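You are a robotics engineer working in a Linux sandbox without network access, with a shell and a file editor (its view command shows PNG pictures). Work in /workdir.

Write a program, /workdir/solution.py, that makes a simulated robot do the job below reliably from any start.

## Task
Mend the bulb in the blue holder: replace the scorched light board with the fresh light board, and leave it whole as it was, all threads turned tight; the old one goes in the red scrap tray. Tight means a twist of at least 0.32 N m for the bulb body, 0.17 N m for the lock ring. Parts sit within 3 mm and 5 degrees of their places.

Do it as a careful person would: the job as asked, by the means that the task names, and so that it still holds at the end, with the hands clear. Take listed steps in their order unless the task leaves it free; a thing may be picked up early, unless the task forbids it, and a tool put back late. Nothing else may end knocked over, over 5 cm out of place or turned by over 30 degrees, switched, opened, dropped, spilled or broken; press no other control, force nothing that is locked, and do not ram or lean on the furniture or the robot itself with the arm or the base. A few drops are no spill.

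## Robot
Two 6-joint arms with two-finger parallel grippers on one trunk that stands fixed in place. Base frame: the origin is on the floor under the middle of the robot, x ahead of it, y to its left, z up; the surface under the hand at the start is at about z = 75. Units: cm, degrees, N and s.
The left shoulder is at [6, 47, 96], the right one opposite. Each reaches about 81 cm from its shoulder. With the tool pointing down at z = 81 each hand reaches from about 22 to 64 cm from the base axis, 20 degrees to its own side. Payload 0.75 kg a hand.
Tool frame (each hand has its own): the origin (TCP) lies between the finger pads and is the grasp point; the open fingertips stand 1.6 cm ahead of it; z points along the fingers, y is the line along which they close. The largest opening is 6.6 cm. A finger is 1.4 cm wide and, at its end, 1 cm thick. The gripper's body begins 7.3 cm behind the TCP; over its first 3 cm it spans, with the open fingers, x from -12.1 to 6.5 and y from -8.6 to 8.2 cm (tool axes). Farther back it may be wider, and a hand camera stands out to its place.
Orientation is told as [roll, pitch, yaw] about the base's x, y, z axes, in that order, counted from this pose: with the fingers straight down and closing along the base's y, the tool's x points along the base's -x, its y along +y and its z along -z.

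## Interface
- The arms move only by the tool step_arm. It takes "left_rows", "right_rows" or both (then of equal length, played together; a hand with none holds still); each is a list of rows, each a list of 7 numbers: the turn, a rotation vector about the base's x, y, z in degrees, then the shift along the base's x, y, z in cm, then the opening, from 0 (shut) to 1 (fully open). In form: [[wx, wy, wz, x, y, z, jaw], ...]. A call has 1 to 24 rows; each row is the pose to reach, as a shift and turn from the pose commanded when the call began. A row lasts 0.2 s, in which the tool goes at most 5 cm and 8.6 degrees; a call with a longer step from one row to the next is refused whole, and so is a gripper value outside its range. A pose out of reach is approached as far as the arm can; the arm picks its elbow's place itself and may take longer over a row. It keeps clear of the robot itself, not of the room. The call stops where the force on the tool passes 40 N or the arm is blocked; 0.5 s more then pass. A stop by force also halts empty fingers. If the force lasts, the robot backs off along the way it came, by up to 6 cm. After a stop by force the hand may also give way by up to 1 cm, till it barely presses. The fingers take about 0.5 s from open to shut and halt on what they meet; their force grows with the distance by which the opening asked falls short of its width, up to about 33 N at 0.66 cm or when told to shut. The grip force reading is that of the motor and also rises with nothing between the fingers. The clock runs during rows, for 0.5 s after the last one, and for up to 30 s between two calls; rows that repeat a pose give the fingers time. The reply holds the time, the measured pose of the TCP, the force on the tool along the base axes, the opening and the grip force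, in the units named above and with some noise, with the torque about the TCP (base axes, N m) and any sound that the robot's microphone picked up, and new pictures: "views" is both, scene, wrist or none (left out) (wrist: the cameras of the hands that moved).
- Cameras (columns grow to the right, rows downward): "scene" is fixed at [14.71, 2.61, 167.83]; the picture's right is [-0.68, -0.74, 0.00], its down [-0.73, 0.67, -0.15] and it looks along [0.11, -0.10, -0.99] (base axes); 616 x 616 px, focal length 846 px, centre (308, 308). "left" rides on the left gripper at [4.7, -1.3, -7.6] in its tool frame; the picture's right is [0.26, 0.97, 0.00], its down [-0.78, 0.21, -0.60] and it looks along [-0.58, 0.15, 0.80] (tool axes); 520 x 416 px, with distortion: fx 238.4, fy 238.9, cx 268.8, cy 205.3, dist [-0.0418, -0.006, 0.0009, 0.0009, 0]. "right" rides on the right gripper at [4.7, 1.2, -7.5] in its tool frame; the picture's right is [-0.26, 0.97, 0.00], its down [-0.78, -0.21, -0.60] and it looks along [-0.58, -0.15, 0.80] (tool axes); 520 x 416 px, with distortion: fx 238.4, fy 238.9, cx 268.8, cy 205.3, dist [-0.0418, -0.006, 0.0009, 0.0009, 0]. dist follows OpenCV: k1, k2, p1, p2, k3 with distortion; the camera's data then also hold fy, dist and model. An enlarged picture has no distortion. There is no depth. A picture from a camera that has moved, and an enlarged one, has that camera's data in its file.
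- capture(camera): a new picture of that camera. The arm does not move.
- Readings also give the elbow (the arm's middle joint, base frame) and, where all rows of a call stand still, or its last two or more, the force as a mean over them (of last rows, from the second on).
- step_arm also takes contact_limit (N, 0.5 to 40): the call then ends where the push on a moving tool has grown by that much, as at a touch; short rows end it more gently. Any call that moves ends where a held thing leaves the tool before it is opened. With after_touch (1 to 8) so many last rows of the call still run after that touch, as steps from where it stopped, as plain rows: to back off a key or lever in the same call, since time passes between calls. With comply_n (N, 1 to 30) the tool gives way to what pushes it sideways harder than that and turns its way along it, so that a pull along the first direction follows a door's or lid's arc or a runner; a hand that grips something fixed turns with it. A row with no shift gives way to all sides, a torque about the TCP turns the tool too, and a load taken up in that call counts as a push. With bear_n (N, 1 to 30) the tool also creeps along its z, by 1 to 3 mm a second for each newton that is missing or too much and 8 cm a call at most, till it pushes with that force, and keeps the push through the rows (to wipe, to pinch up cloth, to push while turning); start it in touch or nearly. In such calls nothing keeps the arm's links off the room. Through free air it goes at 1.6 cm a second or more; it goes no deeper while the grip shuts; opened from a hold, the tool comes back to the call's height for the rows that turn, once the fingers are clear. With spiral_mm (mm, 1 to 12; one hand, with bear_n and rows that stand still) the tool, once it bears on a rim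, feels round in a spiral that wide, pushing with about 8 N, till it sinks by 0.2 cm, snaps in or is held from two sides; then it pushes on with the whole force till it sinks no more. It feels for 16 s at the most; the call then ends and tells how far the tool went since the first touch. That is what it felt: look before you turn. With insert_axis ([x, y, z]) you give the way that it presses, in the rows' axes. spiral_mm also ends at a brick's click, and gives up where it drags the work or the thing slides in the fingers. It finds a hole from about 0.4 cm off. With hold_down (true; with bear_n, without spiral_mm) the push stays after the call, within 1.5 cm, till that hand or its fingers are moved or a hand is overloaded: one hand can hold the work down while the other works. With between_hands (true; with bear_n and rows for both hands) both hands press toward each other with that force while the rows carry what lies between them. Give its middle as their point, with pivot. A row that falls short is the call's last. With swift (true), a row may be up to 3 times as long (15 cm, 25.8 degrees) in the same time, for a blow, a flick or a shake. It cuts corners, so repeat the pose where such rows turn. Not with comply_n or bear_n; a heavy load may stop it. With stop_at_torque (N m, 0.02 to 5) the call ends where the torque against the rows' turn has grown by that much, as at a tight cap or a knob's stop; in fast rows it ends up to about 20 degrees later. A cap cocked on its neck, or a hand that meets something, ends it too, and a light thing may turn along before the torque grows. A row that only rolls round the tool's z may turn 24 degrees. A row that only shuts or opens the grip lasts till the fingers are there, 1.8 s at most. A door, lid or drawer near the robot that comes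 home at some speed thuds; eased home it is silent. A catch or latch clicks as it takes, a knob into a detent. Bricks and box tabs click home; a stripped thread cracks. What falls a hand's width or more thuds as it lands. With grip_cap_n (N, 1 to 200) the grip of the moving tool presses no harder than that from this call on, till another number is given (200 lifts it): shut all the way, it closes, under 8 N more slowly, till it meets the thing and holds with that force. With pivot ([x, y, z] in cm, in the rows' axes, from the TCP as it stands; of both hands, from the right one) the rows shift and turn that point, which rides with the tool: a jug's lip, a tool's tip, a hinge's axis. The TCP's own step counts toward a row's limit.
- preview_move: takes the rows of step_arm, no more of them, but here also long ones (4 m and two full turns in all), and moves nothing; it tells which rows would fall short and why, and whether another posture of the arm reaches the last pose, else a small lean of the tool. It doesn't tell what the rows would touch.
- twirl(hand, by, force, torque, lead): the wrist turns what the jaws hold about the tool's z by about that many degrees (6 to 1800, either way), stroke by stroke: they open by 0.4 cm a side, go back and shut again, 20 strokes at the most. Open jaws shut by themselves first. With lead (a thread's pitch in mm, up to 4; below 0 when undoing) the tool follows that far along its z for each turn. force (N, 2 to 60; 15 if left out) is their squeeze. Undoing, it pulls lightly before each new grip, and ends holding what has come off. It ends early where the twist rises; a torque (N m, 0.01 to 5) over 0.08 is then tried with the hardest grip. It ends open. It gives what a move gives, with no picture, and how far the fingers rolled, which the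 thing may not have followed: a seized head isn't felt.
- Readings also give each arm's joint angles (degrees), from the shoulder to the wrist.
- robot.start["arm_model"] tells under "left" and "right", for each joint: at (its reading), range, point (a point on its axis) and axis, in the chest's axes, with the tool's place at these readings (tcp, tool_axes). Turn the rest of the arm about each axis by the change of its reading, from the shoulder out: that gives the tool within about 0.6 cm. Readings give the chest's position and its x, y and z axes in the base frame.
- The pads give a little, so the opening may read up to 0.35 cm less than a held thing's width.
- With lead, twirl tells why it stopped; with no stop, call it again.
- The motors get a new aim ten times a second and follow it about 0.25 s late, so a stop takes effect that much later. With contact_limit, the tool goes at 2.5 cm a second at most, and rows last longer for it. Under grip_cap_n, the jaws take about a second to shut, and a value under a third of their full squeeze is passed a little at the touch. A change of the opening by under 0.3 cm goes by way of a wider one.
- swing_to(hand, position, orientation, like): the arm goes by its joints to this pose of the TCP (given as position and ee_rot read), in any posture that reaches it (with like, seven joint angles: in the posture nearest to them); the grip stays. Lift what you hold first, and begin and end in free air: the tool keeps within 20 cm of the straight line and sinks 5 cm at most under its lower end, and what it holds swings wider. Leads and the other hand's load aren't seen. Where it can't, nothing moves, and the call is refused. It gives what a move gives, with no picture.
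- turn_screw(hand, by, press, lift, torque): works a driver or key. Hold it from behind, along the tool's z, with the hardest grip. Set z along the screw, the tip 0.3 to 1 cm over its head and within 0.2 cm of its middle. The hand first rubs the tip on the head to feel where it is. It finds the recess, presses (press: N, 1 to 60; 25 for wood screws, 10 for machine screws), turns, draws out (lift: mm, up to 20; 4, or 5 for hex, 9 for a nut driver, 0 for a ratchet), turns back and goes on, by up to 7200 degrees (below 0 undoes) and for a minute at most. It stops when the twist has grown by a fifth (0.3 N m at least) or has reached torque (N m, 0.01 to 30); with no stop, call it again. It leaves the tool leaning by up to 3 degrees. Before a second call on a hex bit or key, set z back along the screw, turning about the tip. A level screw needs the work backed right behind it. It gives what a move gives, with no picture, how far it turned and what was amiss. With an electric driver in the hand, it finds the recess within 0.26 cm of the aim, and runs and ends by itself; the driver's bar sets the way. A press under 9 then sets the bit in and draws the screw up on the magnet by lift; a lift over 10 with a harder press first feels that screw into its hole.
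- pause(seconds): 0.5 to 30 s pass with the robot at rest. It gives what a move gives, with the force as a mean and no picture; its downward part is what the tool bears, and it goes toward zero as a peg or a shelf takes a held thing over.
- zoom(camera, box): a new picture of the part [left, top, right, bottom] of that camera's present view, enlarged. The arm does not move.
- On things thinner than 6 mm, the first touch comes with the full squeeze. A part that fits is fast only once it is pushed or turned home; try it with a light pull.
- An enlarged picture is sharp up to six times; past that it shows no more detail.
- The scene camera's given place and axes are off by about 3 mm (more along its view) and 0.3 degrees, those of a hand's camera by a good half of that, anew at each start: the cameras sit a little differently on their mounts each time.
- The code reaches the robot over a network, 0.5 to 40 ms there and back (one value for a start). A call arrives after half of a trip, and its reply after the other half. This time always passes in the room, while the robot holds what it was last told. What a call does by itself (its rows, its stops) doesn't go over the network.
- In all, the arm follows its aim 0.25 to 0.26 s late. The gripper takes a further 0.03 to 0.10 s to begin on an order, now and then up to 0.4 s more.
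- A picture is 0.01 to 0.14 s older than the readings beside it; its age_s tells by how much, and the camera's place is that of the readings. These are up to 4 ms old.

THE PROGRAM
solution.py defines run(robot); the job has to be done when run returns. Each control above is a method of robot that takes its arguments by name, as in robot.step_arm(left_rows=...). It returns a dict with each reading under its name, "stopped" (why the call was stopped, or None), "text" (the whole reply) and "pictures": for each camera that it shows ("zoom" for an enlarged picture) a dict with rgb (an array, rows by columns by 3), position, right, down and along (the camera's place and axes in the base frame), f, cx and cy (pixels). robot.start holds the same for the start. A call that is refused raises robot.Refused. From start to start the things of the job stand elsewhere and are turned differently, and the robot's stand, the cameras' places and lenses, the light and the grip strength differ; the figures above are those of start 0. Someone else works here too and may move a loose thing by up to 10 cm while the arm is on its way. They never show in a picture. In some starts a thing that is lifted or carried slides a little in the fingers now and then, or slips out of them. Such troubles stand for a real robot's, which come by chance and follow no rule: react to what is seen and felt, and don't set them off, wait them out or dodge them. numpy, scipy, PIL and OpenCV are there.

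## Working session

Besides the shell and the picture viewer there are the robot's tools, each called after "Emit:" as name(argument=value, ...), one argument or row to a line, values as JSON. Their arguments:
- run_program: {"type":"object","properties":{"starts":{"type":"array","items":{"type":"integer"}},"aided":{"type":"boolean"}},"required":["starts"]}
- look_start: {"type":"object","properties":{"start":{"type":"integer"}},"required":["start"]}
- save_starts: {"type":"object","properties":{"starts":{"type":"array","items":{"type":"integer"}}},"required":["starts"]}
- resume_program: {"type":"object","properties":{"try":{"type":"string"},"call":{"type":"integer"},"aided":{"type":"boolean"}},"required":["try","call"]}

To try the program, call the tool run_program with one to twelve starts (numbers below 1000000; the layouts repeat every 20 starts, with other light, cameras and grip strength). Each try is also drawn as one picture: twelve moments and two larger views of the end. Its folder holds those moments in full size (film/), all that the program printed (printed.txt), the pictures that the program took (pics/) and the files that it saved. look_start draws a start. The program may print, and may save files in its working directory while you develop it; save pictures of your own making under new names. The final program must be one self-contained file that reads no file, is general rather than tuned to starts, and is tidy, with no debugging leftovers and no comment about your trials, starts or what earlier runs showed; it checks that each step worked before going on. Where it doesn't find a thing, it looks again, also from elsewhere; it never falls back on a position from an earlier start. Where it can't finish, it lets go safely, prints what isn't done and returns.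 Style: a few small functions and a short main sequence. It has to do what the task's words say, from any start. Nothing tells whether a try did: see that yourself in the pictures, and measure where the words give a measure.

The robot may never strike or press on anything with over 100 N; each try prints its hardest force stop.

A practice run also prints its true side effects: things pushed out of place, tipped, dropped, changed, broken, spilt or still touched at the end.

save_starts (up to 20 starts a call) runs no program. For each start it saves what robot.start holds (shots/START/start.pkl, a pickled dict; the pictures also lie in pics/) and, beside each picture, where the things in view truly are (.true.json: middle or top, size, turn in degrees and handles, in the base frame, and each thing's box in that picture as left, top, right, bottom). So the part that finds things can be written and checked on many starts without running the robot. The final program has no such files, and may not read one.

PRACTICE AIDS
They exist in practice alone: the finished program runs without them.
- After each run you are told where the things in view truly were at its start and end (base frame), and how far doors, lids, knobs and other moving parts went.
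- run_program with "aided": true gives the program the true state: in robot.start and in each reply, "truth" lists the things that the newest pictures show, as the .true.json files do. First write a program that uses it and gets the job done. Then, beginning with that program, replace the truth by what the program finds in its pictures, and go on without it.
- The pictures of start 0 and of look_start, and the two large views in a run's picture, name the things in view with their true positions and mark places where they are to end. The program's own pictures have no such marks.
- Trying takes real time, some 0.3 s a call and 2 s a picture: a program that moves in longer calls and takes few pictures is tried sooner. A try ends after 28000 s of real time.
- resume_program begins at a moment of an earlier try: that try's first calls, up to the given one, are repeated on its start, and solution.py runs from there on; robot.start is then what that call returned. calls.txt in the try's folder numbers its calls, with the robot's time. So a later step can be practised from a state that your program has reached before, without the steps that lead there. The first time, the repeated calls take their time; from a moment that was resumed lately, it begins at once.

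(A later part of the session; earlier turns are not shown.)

```bash
cd /workdir; cat src/p5_bench.py src/p6_job.py
```

```text
# ---------------------------------------------------------------- the bench

class Bench:
    """The arms and cameras, and what is known of the things on the bench."""

    SIZE = (22, 36)          # how far from the holder things are sought, in x and y

    def __init__(self, robot):
        self.scene, self.arms = SceneCamera(robot), [Arm(robot, "left"), Arm(robot, "right")]
        self.holder, self.worker, self.busy = None, None, list(self.arms)
        self.places, self.clutter, self.top = {}, np.zeros((0, 2)), BULB_TOP

    def other(self, arm):
        return self.arms[arm is self.arms[0]]

    def rest(self, arm):
        if arm in self.busy:
            arm.travel(arm.over((27, np.sign(arm.shoulder[1]) * 41, 102), 0), self.top + 4)
            self.busy.remove(arm)

    def go(self, arm, goal):
        """Take one arm to a pose, over the bulb, with the other out of its way."""
        self.rest(self.other(arm))
        self.busy = [arm]
        arm.travel(goal, self.top + 4)

    def eyes(self):
        """The cameras that overlook the bench, one viewpoint after another."""
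        loaded = [arm for arm in self.arms if arm.load]
        if not loaded:
            for arm in self.arms:
                self.rest(arm)
            if self.holder is not None:
                self.clutter = not_mat(self.scene.look(self.area()), self.holder, self.SIZE)
        yield self.scene
        x, y = (38, 0) if self.holder is None else self.holder[:2, 3]
        for arm in loaded or self.arms:
            for twist in (0, 120, -120):
                self.go(arm, arm.over((x - 3, y + np.sign(arm.shoulder[1]) * 12, TABLE + 21), twist))
                yield arm

    def area(self):
        return sheet(self.holder[:2, 3], self.SIZE, TABLE, 4).reshape(-1, 3)

    def find_holder(self):
        for eye in self.eyes():
            grid = sheet((40, 0), (24, 32), RIM + 1.6)
            for point in round_things(eye.look(grid.reshape(-1, 3)), grid):
                view = eye.look(place(pose(point), block((-7, 7), (-7, 7), (-11, 3))))
                fits = [fit(view, WHOLE_BULB[::2], standing((*point[:2], RIM), yaw), (2, 2, 0.3, 1, 1, 15), 1.5)
                        for yaw in (0, 30, -30)]
                frame, shares = max(fits, key=lambda found: sum(found[1]))
                if min(shares) > 0.55:
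                    self.holder = standing((*frame[:2, 3], RIM), heading(frame))
                    return
        raise Trouble("the bulb in its holder is nowhere to be seen")

    def where(self, part):
        """Where a loose part lies: as last seen, else as a search finds it."""
        if part not in self.places:
            self.places[part] = self.search(part)
        return self.places[part]

    def search(self, part):
        for eye in self.eyes():
            for guess in candidates(eye.look(self.area()), part, self.holder[:2, 3], self.SIZE):
                frame = recognise(eye.look(around(guess, 8 if part is TRAY else 5)), part, guess)
                if frame is not None:
                    return frame
        raise Trouble(f"the {part.name} is nowhere to be seen")

    def spy(self, arm, part):
        """Look from close by at a part where it was last seen; its pose, or None if it has gone."""
        guess = self.places.pop(part)
        frame = locate(arm.look(around(guess, 8 if part is TRAY else 4.8)), part, guess)
        if frame is not None:
            self.places[part] = frame
        return frame

    def clear_of(self, point):
        """The clutter without what stands at this point."""
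        return self.clutter[np.linalg.norm(self.clutter - point[:2], axis=1) > 3.9]

    def best_yaw(self, arm, part, point):
        """The yaw at which the hand, at a part on the bench, keeps clearest of all else."""
        clutter = cKDTree(self.clear_of(point))
        tips = block((-0.7, 0.7), np.outer((-1, 1), part.opening / 2 + np.array([0.8, 1.8])).ravel(), (TIP,))

        def merit(twist):
            tool = arm.within_reach(arm.over(point + (0, 0, part.grasp), twist))
            hand = place(tool, HAND)
            beside = np.linalg.norm(hand[:, :2] - self.holder[:2, 3], axis=1) - 3
            room = min(np.maximum(beside, hand[:, 2] - self.top).min(), hand[:, 0].min() - CHEST)
            room = min(room, 2) + min(clutter.query(place(tool, tips)[:, :2])[0].min(), 1.5)
            return room - 0.002 * abs(twist - arm.twist)

        return arm.bearing(point) + max(range(-150, 151, 10), key=merit)

    def free_spot(self, arms):
        """A bare place on the mat near the holder that these arms reach."""
        spots = sheet(self.holder[:2, 3], (9, 20), TABLE, 0.5).reshape(-1, 3)
        room = cKDTree(self.clutter).query(spots[:, :2])[0]
        distance = np.linalg.norm(spots[:, :2] - self.holder[:2, 3], axis=1)
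        stretch = np.max([arm.stretch(spots, TABLE + 2) for arm in arms], axis=0)
        merit = (np.minimum(room, 4.3) - 0.12 * np.maximum(stretch + 4, 0) - 0.01 * stretch - 0.04 * distance
                 - 0.5 * np.maximum(11 - distance, 0) - 0.5 * np.maximum(CHEST + 9 - spots[:, 0], 0))
        merit[(room < 3.3) | (stretch > MAX_LEAN)] = -np.inf
        if np.isinf(merit.max()):
            raise Trouble("there is no room on the mat to put a part down")
        return spots[merit.argmax()]

    def seat(self, part, yaw, rise=0.0):
        return standing(self.holder[:3, 3] + (0, 0, part.seat + rise), yaw)


# ---------------------------------------------------------------- calibrating the arms on the bulb

def calibrate(bench, arm):
    """Find the error of an arm's pose reading and its camera's true place; tells whether it saw the bulb enough."""
    holder, mount, readings, cameras = bench.holder, arm.mount, [], []

    def misfit(errors):
        misses = [gap(nudge(reading, errors[:6]) @ nudge(mount, errors[6:]), camera) / np.repeat((0.03, 0.12), 3)
                  for reading, camera in zip(readings, cameras)]
        return np.r_[np.concatenate(misses), errors[6:] / 0.25]

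    for twist in (0, 0, 140, 70, -70, -140):
        goal = arm.within_reach(arm.over(holder[:3, 3] + (0, 0, 8.5 if readings else 11), twist), 9)
        bench.go(arm, goal)
        view = arm.look(place(holder, np.r_[block((-6, 6), (-6, 6), (-8,)), lathe((4.2, 0), (3.7, 3))]))
        frame = holder if readings else fit(view, WHOLE_BULB[::2], holder, (1, 1, 0.7, 4, 4, 3), 3.5)[0]
        frame, shares = fit(view, WHOLE_BULB, frame, (0.5, 0.5, 0.4, 2, 2, 2), 0.8)
        if min(shares[0], shares[2]) > 0.6:
            readings.append(arm.reading)
            cameras.append(holder @ np.linalg.inv(frame) @ view.camera)
            errors = least_squares(misfit, np.r_[arm.error, np.zeros(6)], loss="soft_l1").x
            arm.error, arm.mount = errors[:6], nudge(mount, errors[6:])
    return len(readings) >= 3


def feel_height(bench, arm):
    """Touch the top of the dome with shut fingers, to learn the camera's height over their tips."""
    touch = arm.over((*bench.holder[:2, 3], BULB_TOP + TIP), 0)
    bench.go(arm, lift(2) @ touch)
    arm.open(0)
    arm.settle(lift(0.9) @ touch, 0.15)
    if not arm.creep(touch[2, 3] - 0.9, 10, 0.15):
        excess = arm.tool[2, 3] - touch[2, 3]
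        arm.error[2] -= excess
        arm.mount[2, 3] -= excess
    arm.move(lift(2) @ touch)


# ---------------------------------------------------------------- moving parts about the bench

def fetch(bench, arm, part):
    """Pick a part up where it was last seen; tells whether it is in the hand."""
    frame = bench.where(part)
    yaw = bench.best_yaw(arm, part, frame[:3, 3])

    def grasp(height):
        return upright(frame[:3, 3] + (0, 0, part.grasp + height), yaw)

    arm.open(part.opening)
    bench.go(arm, grasp(7))
    for height in (7, 2.2):
        arm.settle(grasp(height), 0.06 * height + 0.05)
        frame = bench.spy(arm, part)
        if frame is None:
            return False
    del bench.places[part]
    arm.settle(grasp(2))
    if not arm.lower(grasp(0), 0.3) and arm.tool[2, 3] > grasp(0.6)[2, 3]:
        return False
    if arm.grip(part, frame[:3, 3]):
        bench.clutter = bench.clear_of(frame[:3, 3])
        arm.move(grasp(3), 1)
    if not arm.holds(part):
        arm.open(part.opening)
    return arm.holds(part)


def set_down(bench, arm, point, yaw):
    """Lower the load on to a point and let go; tells whether it came to rest there."""
    part = arm.load
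    if not arm.check_load():
        return False
    goal = arm.carrying(standing(point, yaw))
    arm.settle(lift(4.6) @ goal, 0.3)
    arm.lower(lift(-0.6) @ goal, 1.2)
    if not arm.holds(part) or arm.tool[2, 3] > goal[2, 3] + 0.9:
        return False
    bench.places[part] = pose((*(arm.tool @ arm.held)[:2, 3], point[2]))
    arm.open(part.opening)
    arm.move(lift(4) @ arm.tool, 1)
    return True


def park(bench, arm, arms):
    """Put an arm's load down on the mat, within reach of these arms."""
    part = arm.load
    for _ in range(TRIES):
        spot = bench.free_spot(arms)
        yaw = bench.best_yaw(arm, part, spot)
        bench.clutter = np.vstack([bench.clutter, (spot + lathe((1.5, 0), (3, 0)))[:, :2]])
        bench.go(arm, arm.carrying(standing(spot + (0, 0, 5.5), yaw)))
        if set_down(bench, arm, spot, yaw) or not arm.holds(part):
            return
    raise Trouble(f"the {part.name} can't be put down")


def pick_up(bench, arm, part):
    """Get a part into this hand, by way of the other one if it lies too far off."""
    other = bench.other(arm)
    for _ in range(2 * TRIES):
        if arm.holds(part):
            return
        if other.holds(part):
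            park(bench, other, bench.arms)
        mine, theirs = (hand.stretch(bench.where(part)[:2, 3], TABLE + 2) for hand in (arm, other))
        fetch(bench, other if mine > max(theirs, MAX_LEAN) else arm, part)
    raise Trouble(f"the {part.name} can't be picked up")


# ---------------------------------------------------------------- working on the bulb

def realign(bench, arm):
    """Refine an arm's error by a look at the holder's foot from just over the bulb."""
    view = arm.look(around(bench.holder, 5))
    view.blind |= view.mask([place(bench.holder, lathe(*BODY, (2.95, 1.5)))])
    frame, shares = fit(view, BASE, bench.holder, (0.3, 0.3, 0.1, 0.3, 0.3, 1), 0.6)
    if min(shares) > 0.6:
        arm.error[:2] -= gap(bench.holder, frame)[:2]


def on_bulb(bench, arm, part):
    """Let go and look at the bulb from above: the pose of the part on it, or None if it isn't there."""
    arm.open(part.opening)
    bench.go(arm, arm.over((*bench.holder[:2, 3], bench.top + 4), np.clip(arm.twist, -150, 150)))
    arm.open()
    realign(bench, arm)
    seat = bench.seat(part, 0)
    frame, shares = fit(arm.look(around(seat)), part.model, seat, (0.15, 0.15, 0.15, 1.5, 1.5, 0.01), 0.4)
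    return frame if min(shares) > 0.45 else None


def seated(bench, part):
    frame = on_bulb(bench, bench.worker, part)
    return frame is not None and length(gap(bench.seat(part, 0), frame)[:3]) < 0.25 and tilt(frame) < 4


def take_hold(bench, arm, part, twist, rise=0.0, force=20):
    """Grip a part that sits on the bulb, with the hand's axis on the bulb's."""
    point = bench.seat(part, 0, rise)[:3, 3]
    grasp = arm.over(point + (0, 0, part.grasp), twist)
    arm.open(part.opening)
    if length(arm.way_to(grasp)[:3]) > 1:
        bench.go(arm, lift(bench.top + 4 - grasp[2, 3]) @ grasp)
        arm.settle(lift(2) @ grasp, 0.15)
        realign(bench, arm)
    elif abs(arm.twist - twist) > 10:
        arm.roll(arm.twist - twist)
    arm.settle(grasp, 0.08, 1)
    return arm.grip(part, point, force)


def pull_free(arm, part, force):
    """Pull gently upward; tells whether the part came along."""
    return arm.creep(arm.tool[2, 3] + 0.7, force, 0.15) and arm.holds(part)


def unscrew(bench, arm):
    """Turn the ring back, stroke by stroke, until it comes off; tells whether it did."""
    for stroke in range(6):
        if not take_hold(bench, arm, RING, -160, min(THREAD, stroke * PITCH * 0.9), 30):
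            return False
        arm.roll(-20, pace=4)
        arm.roll(-300, PITCH * 0.8, 15)
        if (stroke + 1) * PITCH * 320 / 360 > THREAD and pull_free(arm, RING, 10):
            return True
    return False


def take_off(bench, arm, part):
    """Take a part off the bulb; it ends in the hand unless it slips on the way."""
    for _ in range(TRIES):
        if unscrew(bench, arm) if part is RING else take_hold(bench, arm, part, 0) and pull_free(arm, part, 25):
            arm.move(lift(POST_TOP + 4 - arm.tool[2, 3]) @ arm.tool, 1)
        else:
            arm.open(part.opening)
        if arm.holds(part) or on_bulb(bench, arm, part) is None:
            bench.top = RIM if part is OLD else POST_TOP
            return
    raise Trouble(f"the {part.name} doesn't come off")


def put_aside(bench, part):
    take_off(bench, bench.worker, part)
    if bench.worker.holds(part):
        park(bench, bench.worker, [bench.worker])


def pull_board(bench):
    """Take the scorched board off, if that can be with a hand that also reaches the tray."""
    def strain(arm):
        return max(arm.stretch(frame[:2, 3], frame[2, 3] + 3) for frame in (bench.holder, bench.where(TRAY)))

    able = [arm for arm in (bench.worker, bench.other(bench.worker)) if arm.calibrated and strain(arm) < MAX_LEAN]
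    take_off(bench, min(able, key=lambda arm: max(strain(arm), 0), default=bench.worker), OLD)


def in_tray(bench):
    offset = place(np.linalg.inv(bench.where(TRAY)), bench.where(OLD)[:3, 3])
    return abs(offset[0]) < 3 and abs(offset[1]) < 2


def scrap(bench):
    """Lay the scorched board in the tray."""
    for _ in range(TRIES):
        if not any(arm.holds(OLD) for arm in bench.arms) and in_tray(bench):
            return
        point = bench.where(TRAY)[:3, 3]
        arm = min(bench.arms, key=lambda hand: max(hand.stretch(point, TABLE + 3), MAX_LEAN) - hand.holds(OLD))
        pick_up(bench, arm, OLD)
        yaw = bench.best_yaw(arm, OLD, point)
        bench.go(arm, arm.carrying(standing(point + (0, 0, 10), yaw)))
        tray = bench.spy(arm, TRAY)
        if tray is not None and set_down(bench, arm, (*tray[:2, 3], TABLE + TRAY_FLOOR), yaw):
            bench.spy(arm, OLD)
    raise Trouble("the scorched board isn't in the tray")


def offer(bench, part, rise, twist):
    """Bring a part to just over the bulb, on its axis; tells whether it is still in the hand."""
    arm = bench.worker
    pick_up(bench, arm, part)
    yaw = arm.bearing(bench.holder[:3, 3]) + twist
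    bench.go(arm, arm.carrying(bench.seat(part, yaw, bench.top + 1.7 - RIM - part.seat)))
    for height in (rise + 1.2, rise):
        if not arm.check_load():
            return False
        realign(bench, arm)
        arm.settle(arm.carrying(bench.seat(part, yaw, height)), 0.06 if height == rise else 0.15, 1)
    return arm.holds(part)


def press_in(bench, part, clearance):
    """Press a part on to the bulb till it snaps home."""
    arm = bench.worker
    for _ in range(TRIES):
        if not offer(bench, part, clearance, 0):
            continue
        arm.creep(arm.tool[2, 3] - clearance - 0.4, 16, 0.15, "snap")
        if "snap" in arm.sounds:
            bench.top = BULB_TOP if part is DOME else POST_TOP
            if seated(bench, part):
                return
        elif arm.holds(part):
            arm.shift((0, 0, 1.5), 0.5)
    raise Trouble(f"the {part.name} doesn't snap home")


def tighten(bench, arm):
    """Turn the ring on until the twist is reached; tells whether it ran down its thread and got tight."""
    turned, whole = 0.0, 360 * THREAD / PITCH
    for _ in range(5):
        if not take_hold(bench, arm, RING, 160, max(0.0, THREAD - PITCH * turned / 360), 200):
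            break
        arm.shift((0, 0, -0.08))
        turned += arm.twist
        run = min(300, whole - 110 - turned + arm.twist)
        if run > 20:
            arm.roll(run, -PITCH * run / 360, 12, stop_at_torque=0.35)
        for _ in range(110):
            if arm.sense("moment")[2] > TIGHT:
                return turned - arm.twist > 0.7 * whole
            if arm.twist < -160:
                break
            arm.roll(8 if arm.sense("moment")[2] < 0.2 else 2.5)
        turned -= arm.twist
    return False


def screw_on(bench):
    """Start the ring on its thread and turn it tight."""
    arm = bench.worker
    for _ in range(TRIES):
        if not offer(bench, RING, THREAD + 0.5, 150):
            continue
        arm.creep(arm.tool[2, 3] - 0.9, 8, 0.15)
        arm.roll(30, -0.05, 6)
        if tighten(bench, arm) and seated(bench, RING):
            return
        take_off(bench, arm, RING)
    raise Trouble("the lock ring doesn't go on tight")


def prepare(bench):
    """Find the things, choose the arm that works on the bulb and calibrate both."""
    bench.find_holder()
    fresh = bench.where(FRESH)
    bench.where(TRAY)
    for arm in bench.arms:
        arm.calibrated = calibrate(bench, arm)
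    bench.worker = min(bench.arms, key=lambda arm: max(arm.stretch(bench.holder[:2, 3], RIM + 4), -3)
                       + 0.5 * (arm.stretch(fresh[:2, 3], TABLE + 2) > 0))
    if not (bench.worker.calibrated or calibrate(bench, bench.worker)):
        raise Trouble("the hand's camera doesn't make out the bulb")
    feel_height(bench, bench.worker)


def let_go(bench):
    """Put down whatever is held and take both hands clear."""
    for arm in bench.arms:
        if arm.load:
            arm.open()
        bench.rest(arm)


def run(robot):
    bench = Bench(robot)
    steps = [("find the things", lambda: prepare(bench)),
             ("pull the dome off", lambda: put_aside(bench, DOME)),
             ("unscrew the ring", lambda: put_aside(bench, RING)),
             ("pull the scorched board up", lambda: pull_board(bench)),
             ("lay it in the scrap tray", lambda: scrap(bench)),
             ("press the fresh board in", lambda: press_in(bench, FRESH, 0.8)),
             ("screw the ring tight", lambda: screw_on(bench)),
             ("press the dome on", lambda: press_in(bench, DOME, 0.7))]
    for done, (_, step) in enumerate(steps):
        try:
            step()
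        except (Trouble, robot.Refused) as trouble:
            print(f"Stopped: {trouble}. Not done: {'; '.join(name for name, _ in steps[done:])}.")
            break
    let_go(bench)
```

```bash
cd /workdir; cat src/p3_vision.py dev/hooks.py dev/log.sh dev/mk.sh dev/ed.py
```

```text
# ---------------------------------------------------------------- fitting outlines to pictures

class View:
    """A picture with its camera."""

    def __init__(self, picture):
        self.rgb = picture["rgb"]
        self.camera = pose(picture["position"], np.c_[picture["right"], picture["down"], picture["along"]])
        self.focal = np.array([picture["f"], picture.get("fy", picture["f"])])
        self.centre = np.array([picture["cx"], picture["cy"]])
        self.radial = picture.get("dist", (0, 0))[:2]
        self.size = np.array(self.rgb.shape[1::-1])
        self.smooth = cv2.GaussianBlur(self.rgb.astype(np.float32), (0, 0), 0.9)
        self.blind = np.zeros(self.rgb.shape[:2], np.uint8)

    def project(self, points):
        local = (np.asarray(points, float) - self.camera[:3, 3]) @ self.camera[:3, :3]
        flat = local[..., :2] / np.maximum(local[..., 2:], 0.3)
        r2 = np.minimum((flat ** 2).sum(-1, keepdims=True), 3.0)
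        return self.centre + self.focal * flat * (1 + r2 * (self.radial[0] + r2 * self.radial[1]))

    def colours(self, pixels):
        """The colours at an n x m grid of pixel positions; NaN outside the picture."""
        grid = (pixels - 0.5).astype(np.float32)
        return cv2.remap(self.smooth, grid, None, cv2.INTER_LINEAR, borderValue=(np.nan,) * 3)

    def sample(self, points):
        """The colours at an n x m grid of points; NaN where they aren't in sight."""
        pixels = self.project(points)
        cols, rows = np.moveaxis(np.clip(pixels, 0, self.size - 1).astype(int), -1, 0)
        return np.where(self.blind[rows, cols, None] > 0, np.nan, self.colours(pixels))

    def pixels_per_cm(self, point):
        return self.focal[0] / max(1.0, (point - self.camera[:3, 3]) @ self.camera[:3, 2])

    def mask(self, bodies):
        """The pixels covered by convex bodies, with a margin."""
        mask = np.zeros(self.rgb.shape[:2], np.uint8)
        for body in bodies:
            hull = cv2.convexHull(np.clip(self.project(body), -2e4, 2e4).astype(np.int32))
            cv2.fillConvexPoly(mask, hull, 1)
            cv2.polylines(mask, [hull], True, 1, 6)
        return mask


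def outline(view, frame, shape, hidden):
    """Points on the visible outline of a convex shape, and their outward normals in the picture."""
    pixels = view.project(place(frame, shape))
    ring = cv2.convexHull(pixels.astype(np.float32), returnPoints=False).ravel()
    ring = np.r_[ring, ring[0]]
    sides = np.diff(pixels[ring], axis=0)
    run = np.r_[0, np.cumsum(np.linalg.norm(sides, axis=1) + 1e-6)]
    marks = np.linspace(0, run[-1], int(np.clip(run[-1] / 4, 40, 200)), endpoint=False)
    side = np.searchsorted(run, marks, "right") - 1
    points = np.c_[tuple(np.interp(marks, run, shape[ring, k]) for k in range(3))]
    normals = sides[side][:, ::-1] * (1, -1) / np.diff(run)[side, None]
    spots = view.project(place(frame, points))
    normals *= np.sign(((spots - pixels.mean(0)) * normals).sum(1))[:, None]
    cols, rows = np.clip(spots, 0, view.size - 1).astype(int).T
    seen = ((spots > 3) & (spots < view.size - 3)).all(1) & (hidden[rows, cols] == 0)
    return points[seen], normals[seen]


def edge_strength(view, spots, normals, offsets, tint):
    """How sharply the tint (with None: any colour) falls outward, at offsets along each normal."""
    line = spots[:, None] + normals[:, None] * offsets[None, :, None]
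    fall = view.colours(line - 0.7 * normals[:, None]) - view.colours(line + 0.7 * normals[:, None])
    strength = np.linalg.norm(fall, axis=2) / 1.5 if tint is None else fall @ np.array(tint, np.float32)
    return np.maximum(np.nan_to_num(strength), 0)


def best_shift(view, spots, normals, tint, reach):
    """The shift in the picture, of reach pixels at most, that lays an outline on the most edges."""
    offsets = np.arange(-reach - 1.0, reach + 2)
    votes = np.sqrt(np.minimum(edge_strength(view, spots, normals, offsets, tint), 30))
    votes = ndimage.gaussian_filter1d(ndimage.maximum_filter1d(votes, 3, axis=1), 1 + reach / 25, axis=1)
    steps = np.arange(-reach, reach + 1, 1 + reach // 25)
    shifts = np.array([(x, y) for x in steps for y in steps if x * x + y * y <= reach ** 2])
    columns = np.rint(shifts @ normals.T + reach + 1).astype(int)
    return shifts[votes[np.arange(len(spots)), columns].sum(1).argmax()]


def find_edges(view, spots, normals, tint, window):
    """The strongest edge near each spot, to a fraction of a pixel, and whether there is one."""
    offsets = np.arange(-window, window + 0.25, 0.5)
    strength = edge_strength(view, spots, normals, offsets, tint)
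    peak = (strength * (1 - 0.4 * (offsets / window) ** 2))[:, 1:-1].argmax(1) + 1
    before, top, after = (strength[np.arange(len(spots)), peak + k] for k in (-1, 0, 1))
    fine = np.clip((after - before) / (4 * np.maximum(2 * top - before - after, 1e-3)), -0.5, 0.5)
    found = (top > EDGE_MIN) & (top >= 0.95 * np.maximum(before, after))
    return spots + normals * (offsets[peak] + fine)[:, None], found


def fit(view, model, guess, spread, reach):
    """The pose at which a model's outlines lie on the picture's edges, and the share of each that does.

    spread tells how far the guess may be off (3 shifts, 3 turns); outlines are sought within reach cm.
    """
    step = np.zeros(6)
    for window in (7, 5, 3, 2.5):
        frame, hidden, matches = nudge(guess, step), view.blind, []
        for shape, tint in model:
            points, normals = outline(view, frame, shape, hidden)
            hidden = hidden | view.mask([place(frame, shape)])
            if len(points) < 8:
                matches.append((points[:0], normals[:0], normals[:0], 8))
                continue
            spots = view.project(place(frame, points))
            if window == 7:
                pixels = int(reach * view.pixels_per_cm(place(frame, shape).mean(0))) + 1
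                spots = spots + best_shift(view, spots, normals, tint, pixels)
            edges, found = find_edges(view, spots, normals, tint, min(window, 3 + 4 * reach))
            matches.append((points[found], normals[found], edges[found], len(points)))

        def misfits(trial):
            moved = nudge(guess, trial)
            return [((view.project(place(moved, p)) - e) * n).sum(1) for p, n, e, _ in matches]

        def residuals(trial):
            misfit = np.concatenate(misfits(trial))
            soft = misfit * np.sqrt(np.log1p(misfit ** 2 + 1e-9) / (misfit ** 2 + 1e-9))
            return np.r_[0.6 * soft, trial / spread]

        step = least_squares(residuals, step, x_scale=[0.1] * 3 + [1] * 3, max_nfev=25).x
    return nudge(guess, step), [(np.abs(m) < 1.3).sum() / match[3] for m, match in zip(misfits(step), matches)]


def zoom_box(view, points):
    """A box of the picture's own shape, inside it, round these points."""
    pixels = np.clip(view.project(points), 0, view.size)
    low, high = pixels.min(0), pixels.max(0)
    size = view.size * np.clip(((high - low) / view.size).max(), 1 / 6, 1)
    corner = np.clip((low + high - size) / 2, 0, view.size - size)
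    return [int(v) for v in (*corner, *(corner + size))]


def around(frame, radius=4.5):
    return place(frame, lathe((radius, 0), (radius - 1, 3.5)))


# ---------------------------------------------------------------- finding things in pictures

def round_things(view, grid):
    """The points of a level grid where something light, about as wide as the bulb's parts, stands out."""
    shade = np.log(view.sample(grid)[..., 2] + 10)
    light = ndimage.maximum_filter(np.nan_to_num(shade), 3)
    contrasts = []
    for angle in np.radians(np.arange(0, 360, 22.5)):
        way = np.array([np.cos(angle), np.sin(angle)]) / (grid[1, 0, 0] - grid[0, 0, 0])
        inner, outer = (ndimage.shift(image, -np.rint(way * radius), order=0, cval=np.nan)
                        for image, radius in ((light, 2.3), (shade, 3.9)))
        contrasts.append(np.nan_to_num(inner - outer))
    score = ndimage.gaussian_filter(np.percentile(contrasts, 30, axis=0), 1)
    peaks = (score == ndimage.maximum_filter(score, 21)) & (score > 0.12)
    return list(grid[peaks][np.argsort(-score[peaks])][:8])


def red_things(view, grid):
    """The pose of the largest red patch on a level grid, in a list, if it is large enough for the tray."""
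    red, green, blue = np.moveaxis(view.sample(grid) + 5, -1, 0)
    labels, count = ndimage.label((red > 1.5 * green) & (blue > 0.8 * green))
    patch = grid[labels == np.bincount(labels.ravel(), minlength=2)[1:].argmax() + 1]
    if len(patch) * (grid[1, 0, 0] - grid[0, 0, 0]) ** 2 < 25:
        return []
    centre, (along, across), angle = cv2.minAreaRect(patch[:, :2].astype(np.float32))
    return [standing((*centre, TABLE), angle if along > across else angle + 90)]


def candidates(view, part, centre, half):
    """Poses on the bench, within half (x, y) of the centre, where the part may be."""
    if part is TRAY:
        return red_things(view, sheet(centre, half, TABLE + 2))
    return [pose((*point[:2], TABLE)) for point in round_things(view, sheet(centre, half, TABLE + 0.8))]


def tones(view, frame, *circles):
    """The colours in sight on circles (radius, height) round a frame's axis."""
    colours = view.sample(place(frame, lathe(*circles))[None])[0]
    return colours[~np.isnan(colours[:, 0])] + 5


def scorched(view, frame):
    """Whether a board has a brown stain outside its circle of lights."""
    red, _, blue = tones(view, frame, (2.05, 0.15), (2.2, 0.15)).T
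    return np.mean(red / blue > 1.22 * np.median(red / blue)) > 0.04


def hollow(view, frame):
    """Whether the middle of a round thing is much darker than its edge."""
    middle, edge = tones(view, frame, (0.3, 0), (1.2, 0), (1.5, 0)), tones(view, frame, (2.35, 1.0))
    return len(middle) > 0 and np.median(middle[:, 2]) < 0.7 * np.median(edge[:, 2])


def locate(view, part, guess):
    """The pose of a thing of the part's shape that lies near the guess, else None."""
    spread = (1, 1, 0.25, 1, 1, 15 if part is TRAY else 0.01)
    frame, shares = fit(view, part.model, guess, spread, 1.5)
    return frame if shares[-1] > 0.5 and abs(frame[2, 3] - guess[2, 3]) < 1.0 else None


def recognise(view, part, guess):
    """The part's pose if it is what lies near the guess, else None."""
    frame = locate(view, part, guess)
    if frame is None or part is TRAY:
        return frame
    if hollow(view, frame) != (part is RING) or part.model is BOARD and scorched(view, frame) != (part is OLD):
        return None
    return frame


def not_mat(view, holder, half):
    """The points round the holder where the view shows anything but the bare mat."""
    grid = sheet(holder[:2, 3], half, TABLE, 0.5)
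    shade = np.log(view.sample(grid) + 10)
    mat = np.log(np.median(tones(view, holder, (7.5, TABLE - RIM), (9, TABLE - RIM)), axis=0) + 5)
    unlike = shade - mat
    plain = (np.abs(unlike).max(-1) < 0.42) & (np.ptp(unlike, axis=-1) < 0.2)
    plain[[0, -1]] = plain[:, [0, -1]] = False
    return grid[~plain][:, :2]

# ======== DEV HOOKS
import pickle, sys, traceback
np.set_printoptions(precision=2, suppress=True, linewidth=200)
LOG=[]; G={'depth':0,'t':0,'n':0,'truth':{}}
def say(*a): print('%3d %5.0f '%(G['n'],G['t'])+' '*G['depth']+' '.join(str(x) for x in a))
def short(x):
    if isinstance(x,np.ndarray) and x.shape==(4,4): return '%s t%.1f'%(x[:3,3],tilt(x))
    if isinstance(x,Part): return x.name
    if isinstance(x,Arm): return x.side
    if isinstance(x,(float,np.floating)): return '%.2f'%x
    if isinstance(x,(Bench,View,SceneCamera)): return ''
    if isinstance(x,(list,tuple)): return '['+' '.join(short(y) for y in x)+']'
    return str(x)
def truth(part):
    k={'dome':'milky dome','lock ring':'lock ring','scorched board':'scorched light board','fresh board':'fresh light board','scrap tray':'red scrap tray'}[part.name]
    t=G['truth'].get(k); h={'dome':2.1,'lock ring':.7,'scrap tray':1.1}.get(part.name,1.08)
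    return '' if not t else 'TRUE %s t%s y%s (%d)'%(np.array(t['centre'])-(0,0,h),t['tilt'],t['yaw'],t['n']-G['n'])
def state(a): return 'tool %s tw%.0f F%s Mz%.2f w%.2f'%(short(a.tool),a.twist,a.sense('ft_force'),a.sense('moment')[2],a.width)
def trace(owner,name,after=None,enter=True):
    f=owner[name] if isinstance(owner,dict) else getattr(owner,name)
    def g(*a,**k):
        if enter: say('>',name,*[short(x) for x in a]); G['depth']+=1
        try: r=f(*a,**k)
        finally: G['depth']-=enter
        if after or r is not None: say('<',name,*([] if enter else [short(x) for x in a[:2]]),'=',short(r),after(r,*a,**k) if after else '')
        return r
    owner.__setitem__(name,g) if isinstance(owner,dict) else setattr(owner,name,g)
class Spy:
    def __init__(s,r): s.r=r; s.start=r.start; s.Refused=r.Refused
    def __getattr__(s,n):
        def f(**k):
            try: r=getattr(s.r,n)(**k)
            except s.Refused as e: say('REFUSED',n,e); raise
            G['n']+=1; G['t']=r.get('t',G['t'])
            for t in r.get('truth',[]):
                if 'centre' in t: G['truth'][t['name']]=dict(t,n=G['n'])
            if r.get('heard'): say('HEARD',r['heard'])
            if r.get('stopped'): say('STOP',r['stopped'][:95])
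            if 'short' in r['text']: say('TEXT',[l for l in r['text'].split('\n') if 'short' in l][0][:200])
            return r
        return f
_fit=fit
def fit(view,model,guess,spread,reach):
    f,s=_fit(view,model,guess,spread,reach); G['shares']=np.array(s); G['fit']=f
    who=sys._getframe(1).f_code.co_name
    LOG.append(dict(n=G['n'],who=who,png=cv2.imencode('.png',view.rgb)[1] if not LOG or LOG[-1]['n']!=G['n'] else None,blind=np.packbits(view.blind),camera=view.camera.copy(),focal=view.focal,centre=view.centre,guess=guess,spread=spread,reach=reach,fit=f,shares=s,
        model=next((p.name for p in (DOME,RING,FRESH,TRAY) if p.model is model),'bulb%d'%len(model)),shapes=model,truth={k:v for k,v in G['truth'].items() if v['n']==G['n']}))
    if who=='calibrate' and min(s)<.7: say('cal fit',gap(guess,f),np.array(s))
    return f,s
D=globals()
for n in 'take_off scrap press_in screw_on park fetch set_down tighten'.split():
    if n in D: trace(D,n)
trace(D,'calibrate',lambda r,b,a:'error %s mount %s'%(a.error,gap(np.linalg.inv(a.home)@View(a.robot.start['pictures'][a.side]).camera,a.mount)))
trace(D,'realign',lambda r,b,a:'%s %s err %s'%(gap(b.holder,G['fit']),G['shares'],a.error[:3]),False)
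_grip=Arm.grip
def grip(a,*x):
    t=a.tool; lag=a.lag.copy(); r=_grip(a,*x); g=gap(t,a.tool)
    if length(g[:3])>.15: say('grip moved',g,'lag',lag)
    return r
Arm.grip=grip
trace(D,'feel_height',lambda r,b,a:'error %s'%a.error)
trace(D,'locate',lambda r,v,p,g:'%s %s %s'%('' if r is not None else short(G['fit']),G['shares'],truth(p)),False)
trace(D,'on_bulb',lambda r,b,a,p:'fit %s %s %s'%(gap(b.seat(p,0),G['fit']),G['shares'],truth(p)),False)
trace(D,'take_hold',lambda r,b,a,p,*x,**k:state(a)+' '+truth(p),False)
trace(Bench,'find_holder',lambda r,b:short(b.holder)+' yaw %.1f'%heading(b.holder))
trace(Bench,'search')
trace(Bench,'free_spot',lambda r,b,arms:'room %.1f stretch %s'%(cKDTree(b.clutter).query(r[:2])[0],[round(float(a.stretch(r,77)),1) for a in arms]),False)
trace(Arm,'check_load',lambda r,a:('held %s %s -> %s %s'%(gap(a.load.in_hand,G['fit']),G['shares'],short(a.tool@a.held),truth(a.load))) if r else '',False)
_creep=Arm.creep
def creep(a,*x):
    G['steps']=[]; r=_creep(a,*x); say('creep',short(x),r,' '.join(G['steps']),'|',state(a),truth(a.load) if a.load else ''); return r
Arm.creep=creep
_shift=Arm.shift
def shift(a,step,pace=2.5,**o):
    r=_shift(a,step,pace,**o)
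    if G.get('goal') is not None: m=a.way_to(G['goal']); G['miss'].append('(%.0f %.0f %.0f|%.1f)'%(*(100*m[:3]),length(m[3:])))
    if len(step)==3: G.setdefault('steps',[]).append('%.2f:%.0f'%(a.tool[2,3]%10,a.sense('ft_force')[2]))
    return r
Arm.shift=shift
_settle=Arm.settle
def settle(a,goal,within=.1,pace=2.):
    G['miss']=[]; G['goal']=goal; _settle(a,goal,within,pace); G['goal']=None
    if len(G['miss'])>VERB: say('settle',within,' '.join(G['miss']))
Arm.settle=settle
VERB=2
_play=Arm.play
TR=open('trace.txt','w')
def play(a,steps,**o):
    if not hasattr(a,'cmd'): a.cmd=pose(a.reading[:3,3]+(0,0,0),FINGERS_DOWN)
    r=_play(a,steps,**o); a.cmd=nudge(a.cmd,steps[-1])
    q=a.joints
    if not r: a.cmd=a.command(q,a.lag)
    off=a.inverse(a.cmd,q)-q; tr,sg=a.friction(q)
    print(G['n'],a.side[0],sys._getframe(1).f_code.co_name,len(steps),'step',steps[-1],'tool',a.tool[:3,3],'q',q,'lag',a.lag,'abs',(off+sg)/tr,'F',a.sense('ft_force'),'w',a.width,file=TR); TR.flush()
    return r
Arm.play=play
_roll=Arm.roll
def roll(a,angle,*x,**o):
    r=_roll(a,angle,*x,**o)
    if a.load is RING and a.tool[2,3]<87.5 and (abs(angle)>10 or a.sense('moment')[2]>.15): say('roll %.0f'%angle,state(a),'aimtilt %.1f'%np.degrees(np.arccos(min(1,a.aim[:,2]@a.reading[:3,2]))),truth(RING),'' if G['truth'].get('bulb body',{}).get('yaw',-90)==-90 else 'BODY %s'%G['truth']['bulb body']['yaw'])
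    return r
Arm.roll=roll
_run=run
def run(robot):
    try: _run(Spy(robot))
    except Exception: traceback.print_exc(file=sys.stdout)
    pickle.dump(LOG,open('log.pkl','wb'))
    say('END'); print(' '*1400)
# usage: log.sh run [from-call] [to-call]
grep -v '^\s*$' runs/$1/printed.txt | awk -v a=${2:-0} -v b=${3:-99999} '($1+0>=a && $1+0<=b) || $1 !~ /^[0-9]+$/' | sed -E 's/ +/ /g; s/\[ /[/g; s/ \]/]/g; s/= None //; s/ \(0\)$//' | cut -c1-${W:-230}
cd /workdir; cat src/p*.py > final.py; cat final.py dev/hooks.py > solution.py; python3 -c "import ast;ast.parse(open('solution.py').read())"
def sub(path, a, b):
    s=open(path).read(); assert s.count(a)==1,(path,a,s.count(a)); open(path,'w').write(s.replace(a,b))
def between(path,a,b,new):
    s=open(path).read(); i=s.index(a); j=s.index(b,i); open(path,'w').write(s[:i]+new+s[j:])
G,C,V,A,B,J,H=['/workdir/'+p for p in 'src/p1_geom.py src/p2_const.py src/p3_vision.py src/p4_arm.py src/p5_bench.py src/p6_job.py dev/hooks.py'.split()]
```

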